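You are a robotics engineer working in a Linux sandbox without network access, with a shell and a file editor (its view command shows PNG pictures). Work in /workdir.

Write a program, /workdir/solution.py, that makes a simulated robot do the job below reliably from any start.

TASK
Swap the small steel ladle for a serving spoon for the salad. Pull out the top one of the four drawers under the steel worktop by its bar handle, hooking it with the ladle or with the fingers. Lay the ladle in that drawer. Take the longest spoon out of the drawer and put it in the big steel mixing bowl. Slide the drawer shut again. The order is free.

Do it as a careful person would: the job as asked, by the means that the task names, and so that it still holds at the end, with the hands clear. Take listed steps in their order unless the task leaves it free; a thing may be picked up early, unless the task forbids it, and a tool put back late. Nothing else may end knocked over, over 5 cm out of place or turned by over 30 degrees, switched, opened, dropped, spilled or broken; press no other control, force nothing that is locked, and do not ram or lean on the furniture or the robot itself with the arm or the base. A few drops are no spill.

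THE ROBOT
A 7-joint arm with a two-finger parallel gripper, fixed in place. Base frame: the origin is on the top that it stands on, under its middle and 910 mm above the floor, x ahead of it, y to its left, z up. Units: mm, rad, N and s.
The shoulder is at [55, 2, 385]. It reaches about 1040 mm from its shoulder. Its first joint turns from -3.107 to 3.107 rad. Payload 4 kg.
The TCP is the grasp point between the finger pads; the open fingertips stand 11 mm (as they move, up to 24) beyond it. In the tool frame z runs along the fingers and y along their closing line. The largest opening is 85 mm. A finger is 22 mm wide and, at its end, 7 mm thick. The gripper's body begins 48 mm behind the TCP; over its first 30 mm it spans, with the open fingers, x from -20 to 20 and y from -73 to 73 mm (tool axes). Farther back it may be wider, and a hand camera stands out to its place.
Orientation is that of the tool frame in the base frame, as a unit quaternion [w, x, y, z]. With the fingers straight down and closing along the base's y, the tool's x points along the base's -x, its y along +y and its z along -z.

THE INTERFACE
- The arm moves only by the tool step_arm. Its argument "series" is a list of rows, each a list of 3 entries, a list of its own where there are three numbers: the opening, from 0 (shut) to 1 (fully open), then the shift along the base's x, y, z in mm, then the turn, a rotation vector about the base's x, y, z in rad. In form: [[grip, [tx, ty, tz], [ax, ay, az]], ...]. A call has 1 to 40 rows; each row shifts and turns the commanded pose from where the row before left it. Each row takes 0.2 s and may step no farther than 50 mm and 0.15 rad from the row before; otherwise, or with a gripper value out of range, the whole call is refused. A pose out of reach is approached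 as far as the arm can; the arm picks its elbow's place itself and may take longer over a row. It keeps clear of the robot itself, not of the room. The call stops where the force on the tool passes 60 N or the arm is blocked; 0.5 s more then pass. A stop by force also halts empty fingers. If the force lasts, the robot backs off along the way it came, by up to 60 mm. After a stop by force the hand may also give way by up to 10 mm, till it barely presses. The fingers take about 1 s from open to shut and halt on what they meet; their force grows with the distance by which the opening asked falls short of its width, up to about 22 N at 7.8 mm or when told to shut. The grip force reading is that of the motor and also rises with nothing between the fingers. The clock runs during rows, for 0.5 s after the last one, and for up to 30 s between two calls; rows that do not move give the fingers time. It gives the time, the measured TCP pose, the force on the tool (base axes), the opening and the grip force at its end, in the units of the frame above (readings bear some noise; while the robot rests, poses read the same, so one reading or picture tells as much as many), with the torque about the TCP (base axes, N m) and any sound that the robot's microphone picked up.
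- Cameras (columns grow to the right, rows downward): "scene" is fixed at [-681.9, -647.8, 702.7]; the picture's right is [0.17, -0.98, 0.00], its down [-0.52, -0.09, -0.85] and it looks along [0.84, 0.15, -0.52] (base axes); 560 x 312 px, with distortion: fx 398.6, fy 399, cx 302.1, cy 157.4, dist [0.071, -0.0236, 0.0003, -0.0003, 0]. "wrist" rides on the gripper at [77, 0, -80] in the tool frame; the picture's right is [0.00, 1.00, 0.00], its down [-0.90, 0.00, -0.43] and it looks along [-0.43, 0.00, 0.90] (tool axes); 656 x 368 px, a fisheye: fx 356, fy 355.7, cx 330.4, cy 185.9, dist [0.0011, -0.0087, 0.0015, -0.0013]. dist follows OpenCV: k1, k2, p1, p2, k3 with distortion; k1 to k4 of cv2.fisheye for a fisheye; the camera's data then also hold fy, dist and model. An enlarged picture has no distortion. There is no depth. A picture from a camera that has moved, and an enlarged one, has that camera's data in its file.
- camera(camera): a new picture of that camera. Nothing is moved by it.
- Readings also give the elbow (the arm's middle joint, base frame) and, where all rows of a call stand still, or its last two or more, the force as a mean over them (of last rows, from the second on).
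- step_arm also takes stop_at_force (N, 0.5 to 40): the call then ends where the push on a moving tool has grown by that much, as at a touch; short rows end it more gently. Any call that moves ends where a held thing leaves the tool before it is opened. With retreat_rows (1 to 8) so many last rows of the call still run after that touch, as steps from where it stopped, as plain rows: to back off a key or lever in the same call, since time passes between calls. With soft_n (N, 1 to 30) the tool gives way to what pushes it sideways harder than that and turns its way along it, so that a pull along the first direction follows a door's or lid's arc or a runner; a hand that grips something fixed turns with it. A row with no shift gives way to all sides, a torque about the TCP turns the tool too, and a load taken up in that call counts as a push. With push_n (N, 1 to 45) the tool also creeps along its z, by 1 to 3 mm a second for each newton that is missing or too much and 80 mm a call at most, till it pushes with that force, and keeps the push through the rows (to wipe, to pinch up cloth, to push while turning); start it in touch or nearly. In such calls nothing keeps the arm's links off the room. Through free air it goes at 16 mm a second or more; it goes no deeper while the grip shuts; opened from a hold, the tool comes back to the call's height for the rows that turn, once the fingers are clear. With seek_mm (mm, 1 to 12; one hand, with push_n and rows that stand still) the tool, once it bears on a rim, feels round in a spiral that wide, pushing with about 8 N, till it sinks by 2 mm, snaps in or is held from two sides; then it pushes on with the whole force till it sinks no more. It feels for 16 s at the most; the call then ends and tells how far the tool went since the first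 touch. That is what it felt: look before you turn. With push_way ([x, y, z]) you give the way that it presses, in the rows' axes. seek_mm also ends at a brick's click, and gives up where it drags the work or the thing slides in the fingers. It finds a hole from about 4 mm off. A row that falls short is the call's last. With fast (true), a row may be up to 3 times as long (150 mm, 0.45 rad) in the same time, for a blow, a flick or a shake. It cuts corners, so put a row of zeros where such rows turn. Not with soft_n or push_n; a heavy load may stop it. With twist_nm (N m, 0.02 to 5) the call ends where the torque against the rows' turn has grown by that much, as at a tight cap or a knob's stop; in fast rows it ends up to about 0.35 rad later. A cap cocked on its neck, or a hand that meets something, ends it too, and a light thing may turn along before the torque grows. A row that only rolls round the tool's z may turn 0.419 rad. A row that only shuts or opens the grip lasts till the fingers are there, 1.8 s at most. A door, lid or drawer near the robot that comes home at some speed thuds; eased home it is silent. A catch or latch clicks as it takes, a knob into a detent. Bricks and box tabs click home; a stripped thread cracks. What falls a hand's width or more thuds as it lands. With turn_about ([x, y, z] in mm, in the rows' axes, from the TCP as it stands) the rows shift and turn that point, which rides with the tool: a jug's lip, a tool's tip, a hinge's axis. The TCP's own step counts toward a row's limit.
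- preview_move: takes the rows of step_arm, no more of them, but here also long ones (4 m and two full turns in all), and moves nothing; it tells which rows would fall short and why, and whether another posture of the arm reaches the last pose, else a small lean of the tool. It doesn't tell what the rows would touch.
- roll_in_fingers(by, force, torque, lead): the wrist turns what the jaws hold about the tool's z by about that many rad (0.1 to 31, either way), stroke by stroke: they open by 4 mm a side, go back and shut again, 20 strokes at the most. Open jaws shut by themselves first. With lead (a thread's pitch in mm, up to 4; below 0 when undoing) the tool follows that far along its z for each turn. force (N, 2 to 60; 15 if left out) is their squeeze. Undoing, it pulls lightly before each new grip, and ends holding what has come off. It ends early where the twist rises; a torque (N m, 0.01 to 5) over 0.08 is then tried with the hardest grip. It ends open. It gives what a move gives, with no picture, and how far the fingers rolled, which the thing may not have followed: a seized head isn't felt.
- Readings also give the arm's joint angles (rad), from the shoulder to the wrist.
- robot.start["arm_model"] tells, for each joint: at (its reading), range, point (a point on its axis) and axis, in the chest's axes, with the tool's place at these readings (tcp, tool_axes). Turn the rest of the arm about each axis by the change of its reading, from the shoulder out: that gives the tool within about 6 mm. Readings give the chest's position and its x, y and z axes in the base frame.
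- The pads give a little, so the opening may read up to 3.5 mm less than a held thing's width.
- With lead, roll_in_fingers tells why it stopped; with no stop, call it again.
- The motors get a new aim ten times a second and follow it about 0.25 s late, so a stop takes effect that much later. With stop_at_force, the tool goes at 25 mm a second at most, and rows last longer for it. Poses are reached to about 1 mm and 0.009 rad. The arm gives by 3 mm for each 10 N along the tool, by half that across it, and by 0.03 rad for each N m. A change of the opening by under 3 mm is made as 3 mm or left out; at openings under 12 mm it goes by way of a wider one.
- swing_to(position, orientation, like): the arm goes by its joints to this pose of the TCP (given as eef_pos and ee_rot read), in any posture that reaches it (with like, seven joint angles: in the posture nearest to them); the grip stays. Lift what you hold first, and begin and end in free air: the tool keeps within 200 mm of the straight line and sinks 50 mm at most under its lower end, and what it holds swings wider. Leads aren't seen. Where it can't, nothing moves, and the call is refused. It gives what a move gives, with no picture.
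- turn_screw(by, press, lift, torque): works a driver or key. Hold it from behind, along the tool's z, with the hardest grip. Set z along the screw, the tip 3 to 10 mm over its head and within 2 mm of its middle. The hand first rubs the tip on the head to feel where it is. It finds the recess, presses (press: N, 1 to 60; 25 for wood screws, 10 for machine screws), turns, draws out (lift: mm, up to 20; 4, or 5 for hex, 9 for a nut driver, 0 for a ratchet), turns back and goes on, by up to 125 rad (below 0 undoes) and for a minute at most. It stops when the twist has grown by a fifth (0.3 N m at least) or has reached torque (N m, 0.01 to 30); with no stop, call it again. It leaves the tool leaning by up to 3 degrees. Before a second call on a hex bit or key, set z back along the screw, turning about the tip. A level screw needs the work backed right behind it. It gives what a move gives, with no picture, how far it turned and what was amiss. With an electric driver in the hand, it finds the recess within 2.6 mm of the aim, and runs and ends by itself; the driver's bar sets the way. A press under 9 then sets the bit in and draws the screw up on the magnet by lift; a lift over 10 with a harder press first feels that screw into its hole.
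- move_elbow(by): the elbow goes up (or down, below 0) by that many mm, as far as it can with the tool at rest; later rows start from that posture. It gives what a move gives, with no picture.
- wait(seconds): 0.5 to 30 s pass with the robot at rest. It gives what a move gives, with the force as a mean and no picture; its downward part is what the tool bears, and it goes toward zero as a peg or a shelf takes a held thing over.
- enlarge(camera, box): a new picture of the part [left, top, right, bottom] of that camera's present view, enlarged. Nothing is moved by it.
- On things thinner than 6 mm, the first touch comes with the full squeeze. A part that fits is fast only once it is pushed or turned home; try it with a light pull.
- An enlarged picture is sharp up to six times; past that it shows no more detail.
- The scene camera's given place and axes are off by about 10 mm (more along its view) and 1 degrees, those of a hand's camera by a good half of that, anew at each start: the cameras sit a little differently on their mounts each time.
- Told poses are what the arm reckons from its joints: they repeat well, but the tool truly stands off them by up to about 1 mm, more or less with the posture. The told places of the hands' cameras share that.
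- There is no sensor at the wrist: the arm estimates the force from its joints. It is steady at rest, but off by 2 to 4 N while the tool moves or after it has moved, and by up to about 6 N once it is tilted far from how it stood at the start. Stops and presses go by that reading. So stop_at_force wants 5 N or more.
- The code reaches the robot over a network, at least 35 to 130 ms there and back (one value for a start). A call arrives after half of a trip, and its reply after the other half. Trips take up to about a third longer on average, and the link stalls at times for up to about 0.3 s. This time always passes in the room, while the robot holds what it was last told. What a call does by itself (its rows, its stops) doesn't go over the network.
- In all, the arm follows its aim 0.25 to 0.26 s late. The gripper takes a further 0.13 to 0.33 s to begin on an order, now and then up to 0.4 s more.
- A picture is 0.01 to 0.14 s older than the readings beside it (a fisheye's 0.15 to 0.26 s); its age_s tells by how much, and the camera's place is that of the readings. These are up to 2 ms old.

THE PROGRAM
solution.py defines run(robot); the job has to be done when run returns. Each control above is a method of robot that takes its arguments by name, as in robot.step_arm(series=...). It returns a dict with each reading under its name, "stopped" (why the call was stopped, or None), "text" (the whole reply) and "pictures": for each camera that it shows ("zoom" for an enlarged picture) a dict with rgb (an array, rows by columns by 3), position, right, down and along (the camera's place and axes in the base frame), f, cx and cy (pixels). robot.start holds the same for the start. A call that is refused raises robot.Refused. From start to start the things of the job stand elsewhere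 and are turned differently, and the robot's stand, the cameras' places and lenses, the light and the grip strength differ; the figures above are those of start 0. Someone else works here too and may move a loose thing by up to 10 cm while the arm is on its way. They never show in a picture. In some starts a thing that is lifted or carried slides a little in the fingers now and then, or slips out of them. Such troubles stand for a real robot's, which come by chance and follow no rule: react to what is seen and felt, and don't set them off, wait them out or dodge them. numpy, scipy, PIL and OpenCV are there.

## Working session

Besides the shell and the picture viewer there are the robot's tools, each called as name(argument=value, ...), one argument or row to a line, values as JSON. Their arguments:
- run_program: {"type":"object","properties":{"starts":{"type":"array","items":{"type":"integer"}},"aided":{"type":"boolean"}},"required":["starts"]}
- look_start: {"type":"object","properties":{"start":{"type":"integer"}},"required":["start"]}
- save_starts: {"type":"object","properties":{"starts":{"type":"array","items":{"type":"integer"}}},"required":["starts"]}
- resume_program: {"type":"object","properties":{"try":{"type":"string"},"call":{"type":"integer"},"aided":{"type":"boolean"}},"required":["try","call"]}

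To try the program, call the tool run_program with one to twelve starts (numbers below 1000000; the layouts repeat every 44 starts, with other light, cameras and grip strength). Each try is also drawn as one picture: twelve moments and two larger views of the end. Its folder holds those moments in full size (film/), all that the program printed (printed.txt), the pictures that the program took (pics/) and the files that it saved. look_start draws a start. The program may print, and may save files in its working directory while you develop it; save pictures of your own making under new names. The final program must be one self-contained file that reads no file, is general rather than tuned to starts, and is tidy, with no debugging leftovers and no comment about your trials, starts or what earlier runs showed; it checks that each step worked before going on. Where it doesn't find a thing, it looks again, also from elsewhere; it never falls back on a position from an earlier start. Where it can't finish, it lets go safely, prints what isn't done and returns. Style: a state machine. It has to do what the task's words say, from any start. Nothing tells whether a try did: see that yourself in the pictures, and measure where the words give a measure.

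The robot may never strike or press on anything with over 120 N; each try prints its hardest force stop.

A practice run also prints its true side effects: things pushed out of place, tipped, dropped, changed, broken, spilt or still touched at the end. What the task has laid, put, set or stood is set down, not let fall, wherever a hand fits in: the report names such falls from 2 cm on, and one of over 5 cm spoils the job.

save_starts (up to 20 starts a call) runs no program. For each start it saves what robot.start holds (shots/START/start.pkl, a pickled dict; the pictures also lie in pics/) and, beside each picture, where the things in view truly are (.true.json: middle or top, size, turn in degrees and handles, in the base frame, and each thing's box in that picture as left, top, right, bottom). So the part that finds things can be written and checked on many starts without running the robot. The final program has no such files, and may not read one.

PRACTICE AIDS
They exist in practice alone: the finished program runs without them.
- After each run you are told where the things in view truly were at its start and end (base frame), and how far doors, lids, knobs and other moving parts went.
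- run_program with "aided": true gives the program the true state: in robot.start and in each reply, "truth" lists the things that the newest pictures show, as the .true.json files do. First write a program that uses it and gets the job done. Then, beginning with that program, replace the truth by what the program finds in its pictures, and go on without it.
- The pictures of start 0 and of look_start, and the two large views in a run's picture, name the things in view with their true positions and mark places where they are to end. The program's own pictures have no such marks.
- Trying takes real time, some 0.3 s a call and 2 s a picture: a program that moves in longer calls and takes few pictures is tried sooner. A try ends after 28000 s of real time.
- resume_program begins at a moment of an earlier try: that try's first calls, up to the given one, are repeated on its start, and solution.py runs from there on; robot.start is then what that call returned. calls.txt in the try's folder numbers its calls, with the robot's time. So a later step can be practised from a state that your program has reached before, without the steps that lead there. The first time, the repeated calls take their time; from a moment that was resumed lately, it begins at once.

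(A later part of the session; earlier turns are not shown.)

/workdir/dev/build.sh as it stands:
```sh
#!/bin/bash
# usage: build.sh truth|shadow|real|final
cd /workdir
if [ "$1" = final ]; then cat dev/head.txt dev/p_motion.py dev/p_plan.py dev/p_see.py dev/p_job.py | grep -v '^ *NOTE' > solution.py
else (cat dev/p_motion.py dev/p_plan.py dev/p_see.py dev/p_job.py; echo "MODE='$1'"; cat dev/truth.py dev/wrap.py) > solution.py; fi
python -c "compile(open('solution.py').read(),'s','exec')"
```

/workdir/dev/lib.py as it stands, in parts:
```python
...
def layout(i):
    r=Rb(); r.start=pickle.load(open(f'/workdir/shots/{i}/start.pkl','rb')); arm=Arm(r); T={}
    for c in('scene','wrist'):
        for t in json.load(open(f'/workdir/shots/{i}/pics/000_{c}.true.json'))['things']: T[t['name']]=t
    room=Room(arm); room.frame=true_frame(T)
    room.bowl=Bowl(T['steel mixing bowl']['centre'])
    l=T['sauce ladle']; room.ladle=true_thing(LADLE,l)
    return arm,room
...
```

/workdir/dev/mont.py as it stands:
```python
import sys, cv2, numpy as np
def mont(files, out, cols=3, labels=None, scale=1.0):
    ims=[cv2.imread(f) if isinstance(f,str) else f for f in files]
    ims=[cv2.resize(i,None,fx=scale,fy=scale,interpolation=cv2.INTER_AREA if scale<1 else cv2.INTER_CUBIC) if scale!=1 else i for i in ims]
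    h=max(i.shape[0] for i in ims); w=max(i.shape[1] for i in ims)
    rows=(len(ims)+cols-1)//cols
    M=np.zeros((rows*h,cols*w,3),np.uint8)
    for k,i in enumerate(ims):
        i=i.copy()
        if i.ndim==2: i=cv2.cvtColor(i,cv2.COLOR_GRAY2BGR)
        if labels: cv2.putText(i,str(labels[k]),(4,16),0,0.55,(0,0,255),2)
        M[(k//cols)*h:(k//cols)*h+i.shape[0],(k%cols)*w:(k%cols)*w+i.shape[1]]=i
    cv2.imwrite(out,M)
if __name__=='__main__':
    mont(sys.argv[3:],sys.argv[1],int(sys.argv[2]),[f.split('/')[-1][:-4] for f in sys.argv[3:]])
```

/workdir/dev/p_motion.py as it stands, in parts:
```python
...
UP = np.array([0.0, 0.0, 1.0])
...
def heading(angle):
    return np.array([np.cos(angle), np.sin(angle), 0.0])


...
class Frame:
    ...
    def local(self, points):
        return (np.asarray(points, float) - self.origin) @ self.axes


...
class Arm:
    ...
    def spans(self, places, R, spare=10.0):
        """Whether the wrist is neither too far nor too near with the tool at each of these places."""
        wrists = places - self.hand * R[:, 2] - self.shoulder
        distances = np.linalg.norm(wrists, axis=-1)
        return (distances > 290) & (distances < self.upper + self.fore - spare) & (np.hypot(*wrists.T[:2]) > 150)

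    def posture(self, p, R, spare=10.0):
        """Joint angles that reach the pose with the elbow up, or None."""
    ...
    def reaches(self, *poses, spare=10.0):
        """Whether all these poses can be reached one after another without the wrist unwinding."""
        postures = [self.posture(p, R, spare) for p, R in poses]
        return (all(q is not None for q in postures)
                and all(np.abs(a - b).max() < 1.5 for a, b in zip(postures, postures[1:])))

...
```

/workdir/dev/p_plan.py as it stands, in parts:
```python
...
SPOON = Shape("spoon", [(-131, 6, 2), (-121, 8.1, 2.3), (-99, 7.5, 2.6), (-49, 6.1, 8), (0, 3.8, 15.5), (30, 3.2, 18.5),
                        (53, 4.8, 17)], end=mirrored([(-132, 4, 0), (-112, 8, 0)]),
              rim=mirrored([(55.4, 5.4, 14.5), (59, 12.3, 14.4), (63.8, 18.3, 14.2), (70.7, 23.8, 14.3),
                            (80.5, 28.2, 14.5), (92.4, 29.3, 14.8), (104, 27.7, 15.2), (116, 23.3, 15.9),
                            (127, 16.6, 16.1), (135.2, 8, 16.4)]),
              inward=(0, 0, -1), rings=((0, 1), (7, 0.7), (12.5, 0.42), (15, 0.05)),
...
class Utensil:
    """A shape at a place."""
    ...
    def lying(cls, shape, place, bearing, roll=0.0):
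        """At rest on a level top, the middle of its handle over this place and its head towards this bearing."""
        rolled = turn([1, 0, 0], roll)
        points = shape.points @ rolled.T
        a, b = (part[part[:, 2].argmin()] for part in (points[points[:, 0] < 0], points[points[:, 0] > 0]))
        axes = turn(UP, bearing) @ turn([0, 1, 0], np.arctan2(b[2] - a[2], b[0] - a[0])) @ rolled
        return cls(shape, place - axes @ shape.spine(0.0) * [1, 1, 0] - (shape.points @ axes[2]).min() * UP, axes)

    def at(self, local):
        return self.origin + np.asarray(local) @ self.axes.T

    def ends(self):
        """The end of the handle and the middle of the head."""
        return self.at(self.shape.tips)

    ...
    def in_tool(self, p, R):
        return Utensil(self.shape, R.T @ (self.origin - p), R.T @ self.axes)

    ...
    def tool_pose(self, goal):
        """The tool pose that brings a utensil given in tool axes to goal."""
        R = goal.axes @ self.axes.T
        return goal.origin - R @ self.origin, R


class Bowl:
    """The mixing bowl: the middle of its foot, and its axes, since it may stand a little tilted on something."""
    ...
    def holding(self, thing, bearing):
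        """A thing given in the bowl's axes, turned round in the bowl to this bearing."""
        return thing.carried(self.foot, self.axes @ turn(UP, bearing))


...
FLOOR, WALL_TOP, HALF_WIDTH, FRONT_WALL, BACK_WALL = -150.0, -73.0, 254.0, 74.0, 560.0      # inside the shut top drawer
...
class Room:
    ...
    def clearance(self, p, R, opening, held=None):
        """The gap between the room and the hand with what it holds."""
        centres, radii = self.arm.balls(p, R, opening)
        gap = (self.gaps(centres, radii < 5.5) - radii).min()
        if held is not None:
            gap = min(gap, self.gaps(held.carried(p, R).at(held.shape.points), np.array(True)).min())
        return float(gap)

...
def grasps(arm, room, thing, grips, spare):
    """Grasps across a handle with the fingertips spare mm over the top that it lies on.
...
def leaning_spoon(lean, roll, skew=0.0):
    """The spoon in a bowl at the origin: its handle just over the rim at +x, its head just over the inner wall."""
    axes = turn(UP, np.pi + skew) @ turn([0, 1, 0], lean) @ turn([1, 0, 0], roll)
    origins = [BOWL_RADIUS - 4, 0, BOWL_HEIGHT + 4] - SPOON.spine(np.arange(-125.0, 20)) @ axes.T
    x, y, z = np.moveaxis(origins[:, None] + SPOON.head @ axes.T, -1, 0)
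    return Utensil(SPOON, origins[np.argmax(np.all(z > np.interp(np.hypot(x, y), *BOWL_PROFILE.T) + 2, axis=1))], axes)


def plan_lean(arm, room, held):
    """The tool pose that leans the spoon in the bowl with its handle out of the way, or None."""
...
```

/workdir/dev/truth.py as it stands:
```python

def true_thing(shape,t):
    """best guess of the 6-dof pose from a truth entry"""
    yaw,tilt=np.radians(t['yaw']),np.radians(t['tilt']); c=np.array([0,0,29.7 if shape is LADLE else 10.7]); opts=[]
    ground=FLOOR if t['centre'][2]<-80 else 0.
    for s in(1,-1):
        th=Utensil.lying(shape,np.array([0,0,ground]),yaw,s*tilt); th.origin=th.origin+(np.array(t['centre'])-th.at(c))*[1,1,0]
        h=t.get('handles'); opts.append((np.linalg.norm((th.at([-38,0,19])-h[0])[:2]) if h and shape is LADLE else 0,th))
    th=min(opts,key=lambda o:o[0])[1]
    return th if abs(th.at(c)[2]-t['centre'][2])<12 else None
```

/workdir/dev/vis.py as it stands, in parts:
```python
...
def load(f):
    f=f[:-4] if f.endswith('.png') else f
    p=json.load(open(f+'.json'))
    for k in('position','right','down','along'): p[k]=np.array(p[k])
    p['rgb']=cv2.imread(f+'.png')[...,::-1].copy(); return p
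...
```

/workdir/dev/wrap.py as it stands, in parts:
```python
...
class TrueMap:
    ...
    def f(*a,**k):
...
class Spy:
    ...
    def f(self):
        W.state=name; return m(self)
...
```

```bash
cd /workdir; export OMP_NUM_THREADS=1; cat dev/mkresume.py dev/resume_fetch.py; grep -n "take_ladle" runs/044_start600/spy.txt | sed -n 12,30p | cut -c1-150
(timeout 500 python dev/mcs.py 0 3 > /tmp/f0.txt 2>&1 &) ; timeout 500 python dev/mcs.py 1 3 > /tmp/f1.txt 2>&1; sleep 20; cat /tmp/f0.txt /tmp/f1.txt | sort -n | tr -d "'" | paste - - 
```

```text
"""mkresume.py run call STATE : append a harness that resumes with the job's knowledge at that call"""
exec(open('/workdir/dev/lib.py').read())
R=Run(sys.argv[1]); call=int(sys.argv[2]); best=None
for e in R.finds:
    rooms=[a for a in e['args'] if a[0]=='room']; pics=[x[1] for a in e['args'] if a[0]=='list' for x in a[1] if x[0]=='pic']+[a[1] for a in e['args'] if a[0]=='pic']
    if rooms and pics and R.pics[pics[-1]]['call']<=call: best=e,R.unpack(rooms[0])
e,r=best; L=lambda a:np.round(a,6).tolist()
th=lambda t,n:'None' if t is None else f'Utensil({n},{L(t.origin)},np.array({L(t.axes)}))'
m=pickle.load(open('/workdir/shots/0/start.pkl','rb'))['arm_model']
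print(f'''
def run(robot):
    robot.start.setdefault('arm_model',{m})
    if 'wrist' not in (robot.start.get('pictures') or {{}}): robot.start['pictures']={{'wrist':{{'rgb':np.zeros((368,656,3))}}}}
    j=W.job=Job(Spy(robot)); r=j.room
    j.mount=np.array({L(e['mount'])}); r.frame=Frame({L(r.frame.origin)},{L(r.frame.y)}); r.pulled={float(r.pulled)}
    r.bowl=Bowl({L(r.bowl.foot)},{L(Rotation.from_matrix(r.bowl.axes).as_rotvec()[:2])}); r.ladle={th(r.ladle,'LADLE')}; r.spoon_in_bowl={th(r.spoon_in_bowl,'SPOON')}
    j.side=np.sign(np.dot(r.frame.origin,r.frame.x)); j.drawer_shut=False
    j.survey=lambda: State.{sys.argv[3]}
    try: j.run()
    except Exception as e:
        import traceback; print('CRASH',repr(e),[f'{{f.name}}:{{f.lineno}}' for f in traceback.extract_tb(e.__traceback__)][-5:])
    _pickle.dump(dict(finds=W.finds,pics=W.pics),open('finds.pkl','wb'))
''')

# ---- dev: resume at TAKE_LADLE
def run(robot):
    s=_pickle.load(open('/workdir/shots/4/start.pkl','rb')) if False else None
    robot.start.setdefault('arm_model',{'range': [[-3.05433, 3.05433], [-2.19911, 2.19911], [-3.05433, 3.05433], [0.03491, 2.53073], [-3.05433, 3.05433], [-2.04204, 2.04204], [-3.05433, 3.05433]], 'point': [[60.0, 0.0, -128.3], [54.8, 1.5, 0.0], [23.7, -80.4, 191.4], [4.7, -166.4, 382.6], [-58.4, -355.4, 320.9], [-93.3, -450.3, 289.6], [-93.1, -450.5, 122.2]],'tcp': [-93.1, -450.5, -19.9]})
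    if 'wrist' not in (robot.start.get('pictures') or {}): robot.start['pictures']={'wrist':{'rgb':np.zeros((368,656,3))}}
    j=W.job=Job(Spy(robot)); r=j.room
    j.mount=np.array([-2.57209306e+00,5.30661240e-01,-7.13408482e+00,1.50195312e-03,1.73828125e-03,-6.5e-03])
    r.frame=Frame([411.912,-579.841],[0.70756261,0.70665065,0]); r.pulled=357.59
    r.bowl=Bowl([430.33,-375.63],(0.0091,0.0142))
    r.ladle=Utensil(LADLE,[639.,-664.2,-.6],np.array([[-0.85603635,-0.51687345,-0.00660293],[0.51687148,-0.85606035,0.00213329],[-0.00675515,-0.0015867,0.99997592]]))
    r.spoon_in_bowl=Utensil(SPOON,[475.32,-336.30,72.96],np.array([[-0.60457248,0.71483921,-0.35142143],[-0.50855882,-0.68595395,-0.52041821],[-0.61307426,-0.13591206,0.77824666]]))
    j.side=np.sign(np.dot(r.frame.origin,r.frame.x)); j.drawer_shut=False
    j.survey=lambda: State.TAKE_LADLE
    try: j.run()
    except Exception as e:
        import traceback; print('CRASH',repr(e),[f'{f.name}:{f.lineno}' for f in traceback.extract_tb(e.__traceback__)][-5:])
    _pickle.dump(dict(finds=W.finds,pics=W.pics),open('finds.pkl','wb'))
129:129 take_ladle step_arm {'n': 1, 'd': [0, 0, 0], 'g': 0.42} -> t270.5 [-34.0, 821.7, 127.6] F[1.0, -2.3, 1.6] o36.5 q[1.74, 1.15, 0.0, 1.09, 0.66,
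130:130 take_ladle step_arm {'n': 5, 'd': [3.0, 46.0, -53.0], 'g': 0.42} -> t272.1 [-31.7, 867.8, 75.1] F[-0.2, -1.4, 2.3] o36.5 q[1.69, 1.35, -0.1, 0
131:131 take_ladle step_arm {'stop_at_force': 8.0, 'n': 13, 'd': [3.0, 35.0, -42.0], 'g': 0.42} -> t276.1 [-28.9, 902.7, 33.8] F[-0.4, -1.4, 3.0] o36.
132:132 take_ladle step_arm {'n': 1, 'd': [0, 0, 0], 'g': 0.32} -> t277.3 [-29.2, 903.4, 34.4] F[-0.3, -1.6, 2.5] o27.4 q[1.67, 1.56, -0.23, 0.42, 0.6
133:133 take_ladle step_arm {'stop_at_force': 8.0, 'n': 3, 'd': [0.0, 2.0, -3.0], 'g': 0.32} -> t278.6 [-28.7, 904.6, 31.6] F[-0.3, -1.7, 4.3] o27.4 q
134:134 take_ladle step_arm {'n': 1, 'd': [0, 0, 0], 'g': 0.24} -> t280.6 [-28.6, 904.6, 30.7] F[-0.5, -1.4, 2.7] o20.5 q[1.68, 1.58, -0.23, 0.39, 0.6
135:135 take_ladle step_arm {'stop_at_force': 8.0, 'n': 3, 'd': [-0.0, 2.0, -1.0], 'g': 0.24} -> t281.8 [-28.3, 906.6, 29.6] F[-0.6, -2.4, 2.9] o20.5 
136:136 take_ladle wait {'seconds': 0.5} -> t282.9 [-28.2, 906.7, 29.6] F[-0.6, -2.4, 2.7] o20.5 q[1.68, 1.59, -0.23, 0.36, 0.6, 0.54, 0.89] ['mean fo
137:137 take_ladle camera {'camera': 'wrist'} pic 26
138:138 take_ladle step_arm {'n': 1, 'd': [0, 0, 0], 'g': 0.0} -> t284.4 [-28.2, 906.7, 29.6] F[-0.5, -2.3, 2.6] o0.0 q[1.68, 1.59, -0.23, 0.36, 0.6, 
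139:139 take_ladle step_arm {'n': 6, 'd': [-5.0, -58.0, 68.0], 'g': 0.0} -> t286.3 [-32.7, 848.3, 98.0] F[-0.3, -3.2, 0.7] o0.0 q[1.72, 1.26, -0.05, 0
140:140 take_ladle step_arm {'n': 1, 'd': [0, 0, 0], 'g': 1.0} -> t288.3 [-32.7, 848.1, 97.8] F[-0.3, -3.0, 0.7] o84.7 q[1.72, 1.26, -0.05, 0.93, 0.66
141:141 take_ladle step_arm {'n': 5, 'd': [0.0, 0.0, 102.0], 'g': 1.0} -> t291.0 [-33.2, 848.3, 199.7] F[-0.2, -2.7, 0.7] o84.7 q[1.67, 1.11, -0.16, 0
142:142 take_ladle swing_to {'position': [265.56, 666.58, 179.82], 'orientation': [-0.0, 0.31, 0.93, 0.17], 'like': [1.23, 0.91, -0.08, 1.24, 0.11, 0.
143:143 take_ladle swing_to {'position': [375.28, 449.48, 209.88], 'orientation': [-0.14, 0.5, 0.85, 0.08], 'like': [0.79, 0.71, 0.0, 1.56, -0.41, 0.8
144:144 take_ladle wait {'seconds': 0.5} -> t297.0 [375.2, 449.5, 209.4] F[-0.4, -2.1, 1.0] o84.7 q[0.8, 0.71, 0.02, 1.56, -0.44, 0.84, 1.59] ['mean f
145:145 take_ladle enlarge {'camera': 'wrist', 'box': [144, 0, 512, 368]} pic 27
146:146 take_ladle swing_to {'position': [397.89, 580.27, 213.58], 'orientation': [-0.15, 0.46, 0.87, 0.08], 'like': [0.9, 0.96, 0.01, 1.0, -0.37, 1.1
147:147 take_ladle swing_to {'position': [379.67, 673.43, 209.88], 'orientation': [-0.14, 0.43, 0.89, 0.07], 'like': [1.01, 1.21, 0.0, 0.45, -0.3, 1.3
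0 [27/44, 28/43, 11/43] 3	1 [r28/39, r28/35, r28/39] 13
2 [12/0, 12/0, 11/0] 0	3 [12/0, 12/0, 12/0] 0
4 [11/7, 12/8, 11/7] 1	5 [rr-32/0, rr-32/0, rr-32/0] 24
6 [11/11, 11/11, 11/11] 0	7 [12/0, 12/0, 12/0] 0
8 [12/23, 12/27, 12/23] 0	9 [12/19, 12/23, 12/19] 1
10 [-28/0, -28/0, -7/0] 1	11 [-28/8, 12/8, -28/7] 1
12 [12/0, 12/0, 12/0] 0	13 [12/11, 12/15, 12/15] 0
14 [12/11, 12/16, 12/11] 0	15 [12/0, 12/0, 12/0] 0
16 [12/0, 12/0, 12/0] 0	17 [12/0, 12/0, 12/0] 0
18 [12/7, 11/7, 12/8] 1	19 [12/0, 12/0, 12/0] 0
20 [d11/24, 28/24, d11/24] 37	21 [12/0, 12/3, 12/7] 0
22 [12/27, 12/27, 11/32] 0	23 [12/19, 12/23, 11/23] 1
24 [12/35, -8/24, 12/35] 1	25 [12/0, 12/0, 12/0] 0
26 [11/19, 11/11, 11/11] 0	27 [11/0, 11/0, 11/0] 0
28 [11/7, 11/11, 11/11] 0	29 [27/27, 12/27, 11/27] 0
30 [28/16, 28/23, 28/19] 1	31 [12/0, 12/0, 12/0] 0
32 [12/19, 12/15, 12/19] 0	33 [12/0, 12/0, 12/0] 0
34 [11/11, 11/7, 11/11] 0	35 [27/7, 11/7, 27/3] 0
36 [11/7, 11/7, 11/7] 0	38 [11/7, 11/7, 11/11] 0
39 [12/4, 12/8, 12/3] 0	40 [12/19, 12/15, 12/15] 0
41 [12/15, 12/15, 12/15] 0	42 [12/0, 12/0, 12/0] 0
43 [12/0, 12/0, 12/0] 1	
```

```bash
cd /workdir; export OMP_NUM_THREADS=1; dev/build.sh shadow; python dev/mkresume.py 044_start600 140 TAKE_LADLE >> solution.py; python -c "compile(open('solution.py').read(),'s','exec')"
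```

```text
(no output)
```

resume_program(
  try="044_start600",
  call=140,
  aided=true,
)

```text
start 600: the program ran to its end; ended at 549 s after 95 calls; force stops 0; side effects: none; picture: runs/045_start600/film.png
truly, at the start (base frame, mm): top drawer middle [-77.0, 600.0, -131.0], slid to 0.0 (shut 0.0, open 475.0); sauce ladle middle [24.0, 898.0, 30.0], turned -16.0 degrees; steel mixing bowl middle [51.0, 571.0, 63.0], turned -89.0 degrees
truly, at the end (base frame, mm): top drawer middle [-77.0, 600.0, -131.0], slid to 0.0 (shut 0.0, open 475.0); serving spoon middle [-8.0, 567.0, 84.0], turned 16.0 degrees; steel mixing bowl middle [51.0, 571.0, 63.0], turned -89.0 degrees; toaster oven temperature dial middle [-273.0, 472.0, 192.0], turned to 0.0 degrees (shut 0.0, open 270.0)
truly, parts that move: top drawer slides from 0 (shut) to 475 (open) mm: 0 at the start, 0 to 453.9 on the way, 0 at the end; toaster oven temperature dial turns from 0 (shut) to 270 (open) degrees: 0 at the start, 0 to 0 on the way, 0 at the end; toaster oven door turns from 0 (shut) to 88 (open) degrees: -0 at the start, -0 to -0 on the way, -0 at the end; toaster oven timer dial turns from 0 (shut) to 270 (open) degrees: 0 at the start, 0 to 0 on the way, 0 at the end; second drawer slides from 0 (shut) to 475 (open) mm: 0 at the start, 0 to 0 on the way, 0 at the end; third drawer slides from 0 (shut) to 475 (open) mm: 0 at the start, 0 to 0 on the way, 0 at the end
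Done.
```

```bash
cd /workdir; export OMP_NUM_THREADS=1; cat > /tmp/a.py <<'EOF'
exec(open('/workdir/dev/lib.py').read())
d=pickle.load(open('/workdir/runs/045_start600/finds.pkl','rb')); last=None
for i,p in enumerate(d['pics']):
    t=p['T'].get('sauce ladle'); k=t and (t['centre'],t['yaw'],t['tilt'])
    if k!=last: print(i,p['state'],p['call'],k); last=k
print([(e['name'],np.round(e['notes'][-1],2)) for e in d['finds'] if e['name']=='handle_shows'])
F=sorted(glob.glob('/workdir/runs/045_start600/pics/*.png')); print(len(F))
mont(F[-12:],'/workdir/dev/m.png',6,[f[-13:-4] for f in F[-12:]],.42)
EOF
python /tmp/a.py; grep -n "step_arm" runs/045_start600/spy.txt | sed -n 1,24p | cut -c1-200; dev/build.sh final
```

```text
0 take_ladle 3 ([31.0, 955.0, 19.0], -5.0, 89)
9 take_ladle 48 ([21.0, 886.0, 26.0], 1.0, 35)
11 lay_ladle 75 ([242.0, 628.0, -124.0], 77.0, 35)
13 shut_drawer 92 ([-216.0, 628.0, -124.0], 77.0, 35)
[('handle_shows', np.float32(0.46))]
15
28:28 take_ladle step_arm {'n': 7, 'd': [-4.0, 155.0, 42.0], 'g': 1.0} -> t376.4 [5.2, 517.4, 442.3] F[0.2, -1.8, 0.5] o84.7 q[1.19, 0.34, -0.64, 1.45, 0.2, 1.1, -0.15] ['mean force: [-0.4, -2.05, 0.2
36:36 take_ladle step_arm {'n': 1, 'd': [0, 0, 0], 'g': 1.0} -> t422.9 [25.6, 857.6, 245.2] F[0.8, -1.2, 1.0] o84.7 q[1.6, 1.21, -0.04, 0.42, 0.04, 1.0, -0.01] ['mean force: [0.91, -1.12, 1.01]']
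38:38 take_ladle step_arm {'n': 4, 'd': [-0.0, -0.0, -31.0], 'g': 1.0} -> t426.7 [113.4, 936.5, 87.5] F[-1.1, -2.7, 0.8] o84.7 q[1.51, 1.53, -0.03, 0.34, 0.04, 0.49, -0.01] ['mean force: [-0.75, -2.69
39:39 take_ladle step_arm {'stop_at_force': 6, 'n': 12, 'd': [-0.0, -0.0, -49.0], 'g': 1.0} -> t429.8 [112.8, 936.3, 39.2] F[-0.7, -2.5, 0.7] o84.7 q[1.51, 1.66, -0.03, 0.21, 0.03, 0.5, 0.0] ['mean fo
40:40 take_ladle step_arm {'n': 1, 'd': [0, 0, 0], 'g': 0.0} -> t432.0 [113.0, 936.1, 38.5] F[-0.3, -3.3, 0.6] o15.2 q[1.51, 1.66, -0.03, 0.21, 0.03, 0.5, 0.0] ['mean force: [-0.52, -2.81, 0.75]']
41:41 take_ladle step_arm {'stop_at_force': 12, 'n': 18, 'd': [-3.0, -60.0, 0.0], 'g': 0.0} -> t436.2 [109.6, 876.9, 38.5] F[0.1, -1.2, 1.3] o15.2 q[1.51, 1.45, -0.02, 0.61, 0.04, 0.45, -0.02] ['mean 
42:42 take_ladle step_arm {'n': 1, 'd': [0, 0, 0], 'g': 1.0} -> t438.2 [109.7, 877.2, 39.1] F[0.4, -1.3, 0.4] o85.1 q[1.51, 1.45, -0.03, 0.6, 0.04, 0.46, -0.02] ['mean force: [0.3, -1.4, 0.83]']
43:43 take_ladle step_arm {'n': 3, 'd': [0.0, 0.0, 21.0], 'g': 1.0} -> t439.5 [109.9, 877.1, 60.3] F[-0.5, -1.4, 0.4] o85.1 q[1.51, 1.41, -0.03, 0.63, 0.04, 0.47, -0.02] ['mean force: [0.04, -1.73, 1.
44:44 take_ladle step_arm {'n': 5, 'd': [0.0, 0.0, 56.0], 'g': 1.0} -> t441.1 [109.9, 877.0, 115.7] F[-1.7, -0.7, 3.2] o85.1 q[1.5, 1.32, -0.03, 0.66, 0.04, 0.53, -0.02] ['mean force: [-1.03, -1.03, 3
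45:45 take_ladle step_arm {'n': 1, 'd': [0, 0, 0], 'g': 1.0} -> t441.9 [109.9, 877.0, 115.5] F[-1.7, -0.8, 3.2] o85.1 q[1.5, 1.32, -0.03, 0.66, 0.04, 0.53, -0.02] ['mean force: [-1.69, -0.72, 3.18]']
51:51 take_ladle step_arm {'n': 1, 'd': [0, 0, 0], 'g': 0.42} -> t457.7 [6.8, 807.8, 134.3] F[0.0, -1.4, 1.9] o36.5 q[1.66, 1.11, 0.02, 1.1, 0.1, 0.31, -1.74] ['mean force: [0.18, -1.26, 1.88]']
52:52 take_ladle step_arm {'n': 5, 'd': [-0.0, 41.0, -57.0], 'g': 0.42} -> t459.3 [7.2, 847.6, 77.2] F[-0.1, -2.4, 2.5] o36.5 q[1.66, 1.29, 0.02, 0.86, 0.09, 0.36, -1.72] ['mean force: [-0.54, -2.36, 
53:53 take_ladle step_arm {'stop_at_force': 8.0, 'n': 14, 'd': [-1.0, 34.0, -45.0], 'g': 0.42} -> t462.8 [6.1, 881.5, 33.2] F[0.1, -1.1, 3.2] o36.5 q[1.64, 1.48, -0.0, 0.54, 0.08, 0.49, -1.68] ['mean 
54:54 take_ladle step_arm {'n': 1, 'd': [0, 0, 0], 'g': 0.32} -> t464.0 [6.1, 881.5, 33.2] F[0.2, -1.1, 3.2] o27.7 q[1.64, 1.48, -0.0, 0.54, 0.08, 0.49, -1.68] ['mean force: [0.13, -1.12, 3.18]']
55:55 take_ladle step_arm {'stop_at_force': 8.0, 'n': 3, 'd': [0.0, 1.0, -3.0], 'g': 0.32} -> t465.2 [6.6, 883.3, 30.7] F[0.4, -1.4, 2.6] o27.4 q[1.64, 1.5, -0.0, 0.52, 0.07, 0.5, -1.68] ['mean force:
56:56 take_ladle step_arm {'n': 1, 'd': [0, 0, 0], 'g': 0.24} -> t466.5 [6.6, 883.0, 30.2] F[0.3, -1.5, 2.1] o20.5 q[1.64, 1.5, -0.0, 0.52, 0.07, 0.5, -1.68] ['mean force: [0.44, -1.49, 2.34]']
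57:57 take_ladle step_arm {'stop_at_force': 8.0, 'n': 3, 'd': [-0.0, 1.0, -1.0], 'g': 0.24} -> t467.7 [6.1, 884.1, 28.9] F[0.5, -0.8, 1.8] o20.5 q[1.65, 1.5, 0.01, 0.51, 0.08, 0.5, -1.7] ['mean force:
60:60 take_ladle step_arm {'n': 1, 'd': [0, 0, 0], 'g': 0.0} -> t470.5 [6.0, 884.1, 29.0] F[0.5, -0.5, 2.2] o14.8 q[1.65, 1.5, 0.01, 0.51, 0.08, 0.5, -1.7] ['mean force: [0.52, -0.63, 1.98]']
61:61 take_ladle step_arm {'n': 7, 'd': [1.0, -0.0, 35.0], 'g': 0.0} -> t472.6 [6.3, 883.6, 63.7] F[-0.8, -1.8, 2.4] o14.8 q[1.65, 1.43, 0.01, 0.56, 0.07, 0.52, -1.7] ['mean force: [-0.73, -1.69, 2.05
62:62 take_ladle step_arm {'n': 5, 'd': [0.0, 0.0, 46.0], 'g': 0.0} -> t474.2 [7.2, 884.6, 110.6] F[0.1, -2.1, -1.4] o14.8 q[1.64, 1.36, -0.01, 0.57, 0.06, 0.59, -1.67] ['mean force: [-0.01, -1.9, -0.
63:63 lay_ladle step_arm {'n': 6, 'd': [0.0, 0.0, 159.0], 'g': 0.0} -> t476.7 [6.8, 884.1, 269.6] F[-0.7, -1.9, -0.1] o14.4 q[1.64, 1.2, -0.01, 0.43, 0.05, 0.9, -1.65] ['mean force: [0.12, -2.16, 0.59
66:66 lay_ladle step_arm {'n': 6, 'd': [-0.0, -1.0, -140.0], 'g': 0.0} -> t486.5 [240.6, 612.1, 130.2] F[0.7, -2.6, -0.3] o14.4 q[0.99, 1.22, -0.05, 0.86, -0.56, 1.32, 0.52] ['mean force: [0.46, -2.07
67:67 lay_ladle step_arm {'n': 11, 'd': [0.0, 1.0, -212.0], 'g': 0.0} -> t489.3 [240.4, 612.3, -82.1] F[0.9, -1.4, 0.9] o14.4 q[0.99, 1.63, -0.05, 0.59, -0.58, 1.2, 0.61] ['mean force: [1.32, -1.62, 0
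68:68 lay_ladle step_arm {'stop_at_force': 8.0, 'n': 10, 'd': [1.0, 1.0, -35.0], 'g': 0.0} -> t491.9 [241.6, 613.8, -117.5] F[1.4, -1.3, 1.8] o14.4 q[1.0, 1.73, -0.05, 0.46, -0.58, 1.22, 0.6] ['mean f
```

View /workdir/dev/m.png

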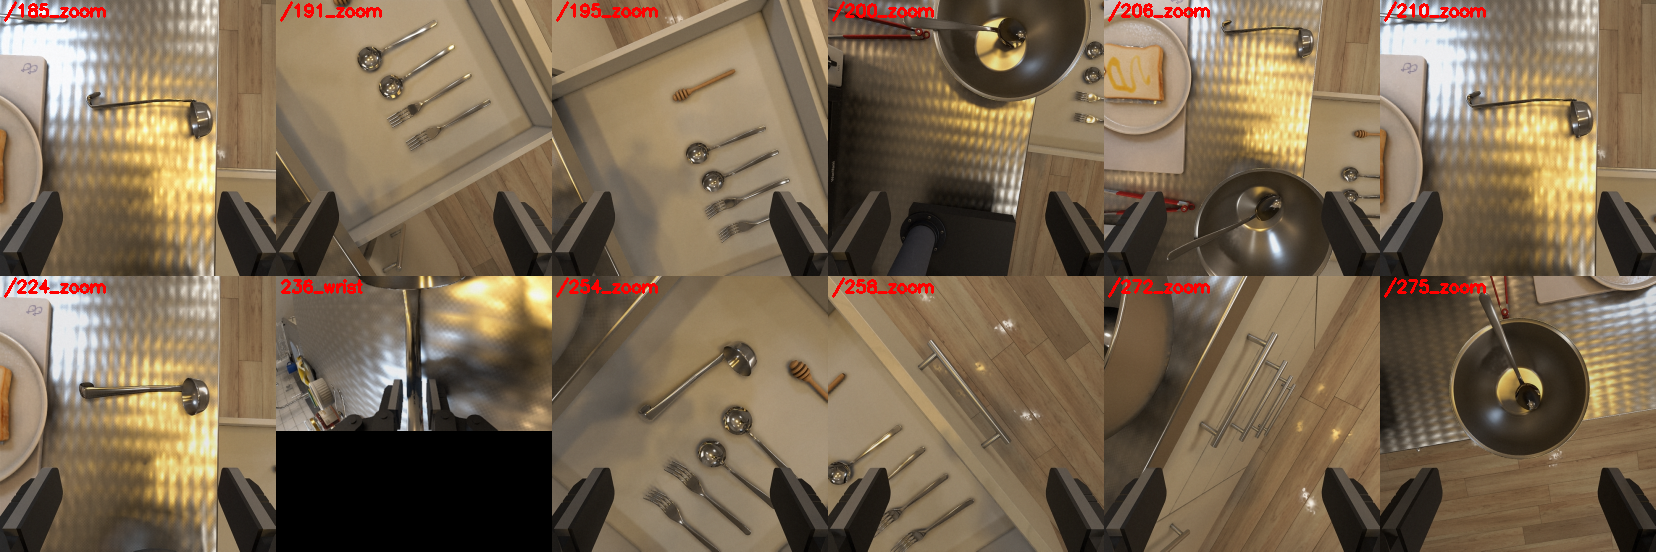

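```bash
cd /workdir; export OMP_NUM_THREADS=1; export MOVE=1; L="[i for i in range(44) if i not in (1,5,20)]"
(timeout 550 python dev/mcs.py 0 6 "$L" > /tmp/f0.txt 2>&1 &) ; timeout 550 python dev/mcs.py 1 6 "$L" > /tmp/f1.txt 2>&1; sleep 20; cat /tmp/f0.txt /tmp/f1.txt | sort -n | tr -d "'" | grep -E "FAIL|[rd]-?[0-9]"; cat /tmp/f0.txt /tmp/f1.txt | wc -l
```

```text
0 [27/44, 28/43, 11/43, r28/15, 27/44, 12/39] 5
22 [12/27, 12/27, 11/32, FAIL r405 y328, 27/32, 28/31] 2
31
```

```bash
cd /workdir; export OMP_NUM_THREADS=1; export MOVE=1; L=$(python - <<'EOF'
done={int(l.split()[0]) for f in('/tmp/f0.txt','/tmp/f1.txt') for l in open(f)}
print([i for i in range(44) if i not in done and i not in (1,5,20)])
EOF
); echo $L; tail -1 /tmp/f0.txt /tmp/f1.txt 2>/dev/null | cut -c1-100; tail -n1 /tmp/f0.txt; tail -n1 /tmp/f1.txt
(timeout 400 python dev/mcs.py 0 6 "$L" > /tmp/g0.txt 2>&1 &) ; timeout 400 python dev/mcs.py 1 6 "$L" > /tmp/g1.txt 2>&1; sleep 20; cat /tmp/g0.txt /tmp/g1.txt | sort -n | tr -d "'"; pgrep -f mcs.py
```

```text
[25, 27, 29, 31, 33, 35, 37, 38, 40, 42]
23 ['12/15', '12/23', '12/19', '11/32', '12/15', '12/19'] 1
43 ['12/0', '12/0', '12/0', '12/0', '12/0', '12/0'] 1
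27 [11/0, 11/0, 11/0, 11/0, 11/0, 11/0] 1
31 [12/0, 12/0, 12/0, 12/0, 11/0, 12/0] 1
35 [27/7, 28/15, 27/7, 12/11, 27/3, 27/7] 1
40 [12/19, 12/15, 12/15, 12/15, 12/19, 12/15] 1
14787
14790
14819
14821
```

```bash
cd /workdir; export OMP_NUM_THREADS=1; pkill -f mcs.py; cat > /tmp/b.py <<'EOF'
exec(open('/workdir/dev/lib.py').read()); exec(open('/workdir/dev/p_job.py').read())
D=pickle.load(open('/workdir/dev/spoons.pkl','rb'))
for i in (25,38,42,29,33):
    arm,room=layout(i); F=room.frame; B=room.bowl; X,Y,yaw,pull=D[i][-1]; room.pulled=pull
    th=Utensil.lying(SPOON,F.at(X,Y-pull,FLOOR),np.arctan2(F.x[1],F.x[0])+np.radians(yaw))
    p,R=next(grasps(arm,room,th,[(12,0)],1.5)); held=th.in_tool(p,R); out=[]
    for a in range(0,360,45):
        room.bowl=Bowl(B.foot+90*heading(np.radians(a))); t=time.time(); ok=plan_lean(arm,room,held) is not None
        out.append(f"r{np.hypot(*(room.bowl.foot-arm.shoulder)[:2]):.0f}/y{F.local(room.bowl.foot)[1]:.0f}:{'ok' if ok else 'NO'}({time.time()-t:.1f})")
    print(i,f"r{np.hypot(*(B.foot-arm.shoulder)[:2]):.0f}/y{F.local(B.foot)[1]:.0f}",*out,flush=True)
EOF
timeout 300 python /tmp/b.py
```

```text
25 r281/y248 r363/y248:ok(0.1) r368/y312:NO(0.1) r332/y338:NO(0.1) r268/y312:NO(0.1) r205/y248:NO(0.0) r197/y184:NO(0.0) r252/y158:ok(0.1) r320/y184:ok(0.1)
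38 r311/y194 r377/y258:NO(0.1) r319/y284:NO(0.1) r251/y258:NO(0.1) r221/y194:NO(0.1) r259/y131:NO(0.1) r328/y104:ok(0.1) r382/y131:ok(0.1) r401/y194:ok(0.1)
42 r773/y269 r862/y269:ok(0.0) r826/y205:ok(0.1) r761/y179:ok(0.1) r700/y205:ok(0.1) r685/y269:ok(0.1) r727/y333:ok(0.1) r796/y359:ok(0.1) r849/y333:ok(0.1)
29 r462/y158 r551/y158:ok(0.1) r534/y222:ok(0.1) r478/y248:ok(0.1) r410/y222:ok(0.1) r372/y158:ok(0.1) r397/y94:ok(0.1) r463/y68:ok(0.1) r524/y94:ok(0.1)
33 r252/y155 r303/y91:ok(0.1) r339/y155:ok(0.1) r335/y218:ok(0.1) r293/y245:ok(0.1) r226/y218:ok(0.1) r169/y155:NO(0.0) r176/y91:NO(0.0) r239/y65:ok(0.1)
```

```bash
cd /workdir; export OMP_NUM_THREADS=1; cat > /tmp/b.py <<'EOF'
exec(open('/workdir/dev/lib.py').read()); exec(open('/workdir/dev/p_job.py').read())
D=pickle.load(open('/workdir/dev/spoons.pkl','rb'))
for i,angs in ((38,(None,0,45,135)),(25,(None,45,180))):
    arm,room=layout(i); F=room.frame; B=room.bowl; X,Y,yaw,pull=D[i][-1]; room.pulled=pull
    th=Utensil.lying(SPOON,F.at(X,Y-pull,FLOOR),np.arctan2(F.x[1],F.x[0])+np.radians(yaw))
    p,R=next(grasps(arm,room,th,[(12,0)],1.5)); held=th.in_tool(p,R); print(i,'shoulder',F.local(arm.shoulder).round(),held.axes.round(2).tolist(),arm.limits.round(2).tolist())
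    for a in angs:
        room.bowl=B if a is None else Bowl(B.foot+90*heading(np.radians(a))); o=room.bowl.foot-arm.shoulder; b0=np.arctan2(o[1],o[0]); s=''
        for b in np.radians(np.arange(-180,180,10)):
            goal=room.bowl.holding(leaning_spoon(.67,0),b0+b); p,R=held.tool_pose(goal); end=goal.ends()[0]
            if not arm.spans(p,R,4): c='s'
            elif arm.posture(p,R,4) is None: c='j'
            elif F.local(end)[1]>370: c='d'
            elif np.hypot(*(end-arm.shoulder)[:2])<140: c='n'
            elif not arm.reaches((p+160*UP,R),(p,R),spare=4): c='u'
            elif not arm.reaches((p,R),(p-110*R[:,2],R),spare=4): c='b'
            elif not all(room.clearance(p-k*R[:,2],R,30)>10 for k in(0,50,110)): c='c'
            else: c='+'
            s+=c
        print(F.local(room.bowl.foot).round(),round(np.hypot(*o[:2])),s)
EOF
timeout 300 python /tmp/b.py
```

```text
38 shoulder [-557.  211.  385.] [[-0.98, 0.03, 0.2], [0.0, 0.99, -0.14], [-0.21, -0.14, -0.97]] [[-3.05, 3.05], [-2.2, 2.2], [-3.05, 3.05], [0.03, 2.53], [-3.05, 3.05], [-2.04, 2.04], [-3.05, 3.05]]
[-247.  194.    0.] 311 jjjjjjjjjjjssssssssssssjjjjjjjjjjjjj
[-183.  258.    0.] 377 jjjjjjjjjjjjjsssssssssjjjjjjjjjjjjjj
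[-247.  284.    0.] 319 jjjjjjjjjjjssssssssssssjjjjjjjjjjjjj
[-337.  194.    0.] 221 jjjjjjjjjssssssssssssssssjjjjjjjjjjj
25 shoulder [-590.  118.  385.] [[-1.0, 0.0, -0.0], [0.0, 1.0, 0.0], [0.0, 0.0, -1.0]] [[-3.05, 3.05], [-2.2, 2.2], [-3.05, 3.05], [0.03, 2.53], [-3.05, 3.05], [-2.04, 2.04], [-3.05, 3.05]]
[-341.  248.    0.] 281 jjjjjjjjjjjsssssssssssssssjjjjjjjjjj
[-277.  312.    0.] 368 jjjjjjjjjjjjjjsssssssssjjjjjjjjjjjjj
[-431.  248.    0.] 205 jjjjjjjjsssssssssssssssssssssjjjjjjj
```

```bash
cd /workdir && ls && ls dev && wc -l solution.py && awk 'length>120' solution.py | head && cat dev/build.sh && pgrep -fa python | head
```

```text
dev
pics
runs
shots
solution.py
start0
R12
R8
aid1.py
base.py
build.sh
chk.py
collect.py
edit.py
elb.py
ends.py
ev.py
ev2.sh
evl.py
fake.py
fake2.py
final_036.py
final_037.py
final_041.py
grip_test.py
head.txt
kf.py
lib.py
m.png
m1.png
m2.png
m3.png
mc.py
mcs.py
mkresume.py
mont.py
mv.py
overview.py
p_job.py
p_job_v3.py
p_job_v4.py
p_job_v5.py
p_job_v6.py
p_job_v7.py
p_motion.py
p_motion_v3.py
p_motion_v5.py
p_plan.py
p_plan_old.py
p_plan_v2.py
p_plan_v3.py
p_plan_v4.py
p_plan_v5.py
p_plan_v6.py
p_plan_v7.py
p_see.py
p_see_v1.py
p_see_v3.py
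p_see_v4.py
p_see_v5.py
p_see_v6.py
p_see_v7.py
plain.py
probe.py
probe2.py
rep.py
resume_fetch.py
samples.py
seeit.py
seeit2.py
show.py
slips.py
sp.py
spoons.pkl
spy.py
t1.py
t2.py
t3.py
t_plan.py
t_pull.py
trk.py
truth.py
vis.py
wrap.py
1757 solution.py
#!/bin/bash
# usage: build.sh truth|shadow|real|final
cd /workdir
if [ "$1" = final ]; then cat dev/head.txt dev/p_motion.py dev/p_plan.py dev/p_see.py dev/p_job.py | grep -v '^ *NOTE' > solution.py
else (cat dev/p_motion.py dev/p_plan.py dev/p_see.py dev/p_job.py; echo "MODE='$1'"; cat dev/truth.py dev/wrap.py) > solution.py; fi
python -c "compile(open('solution.py').read(),'s','exec')"
```

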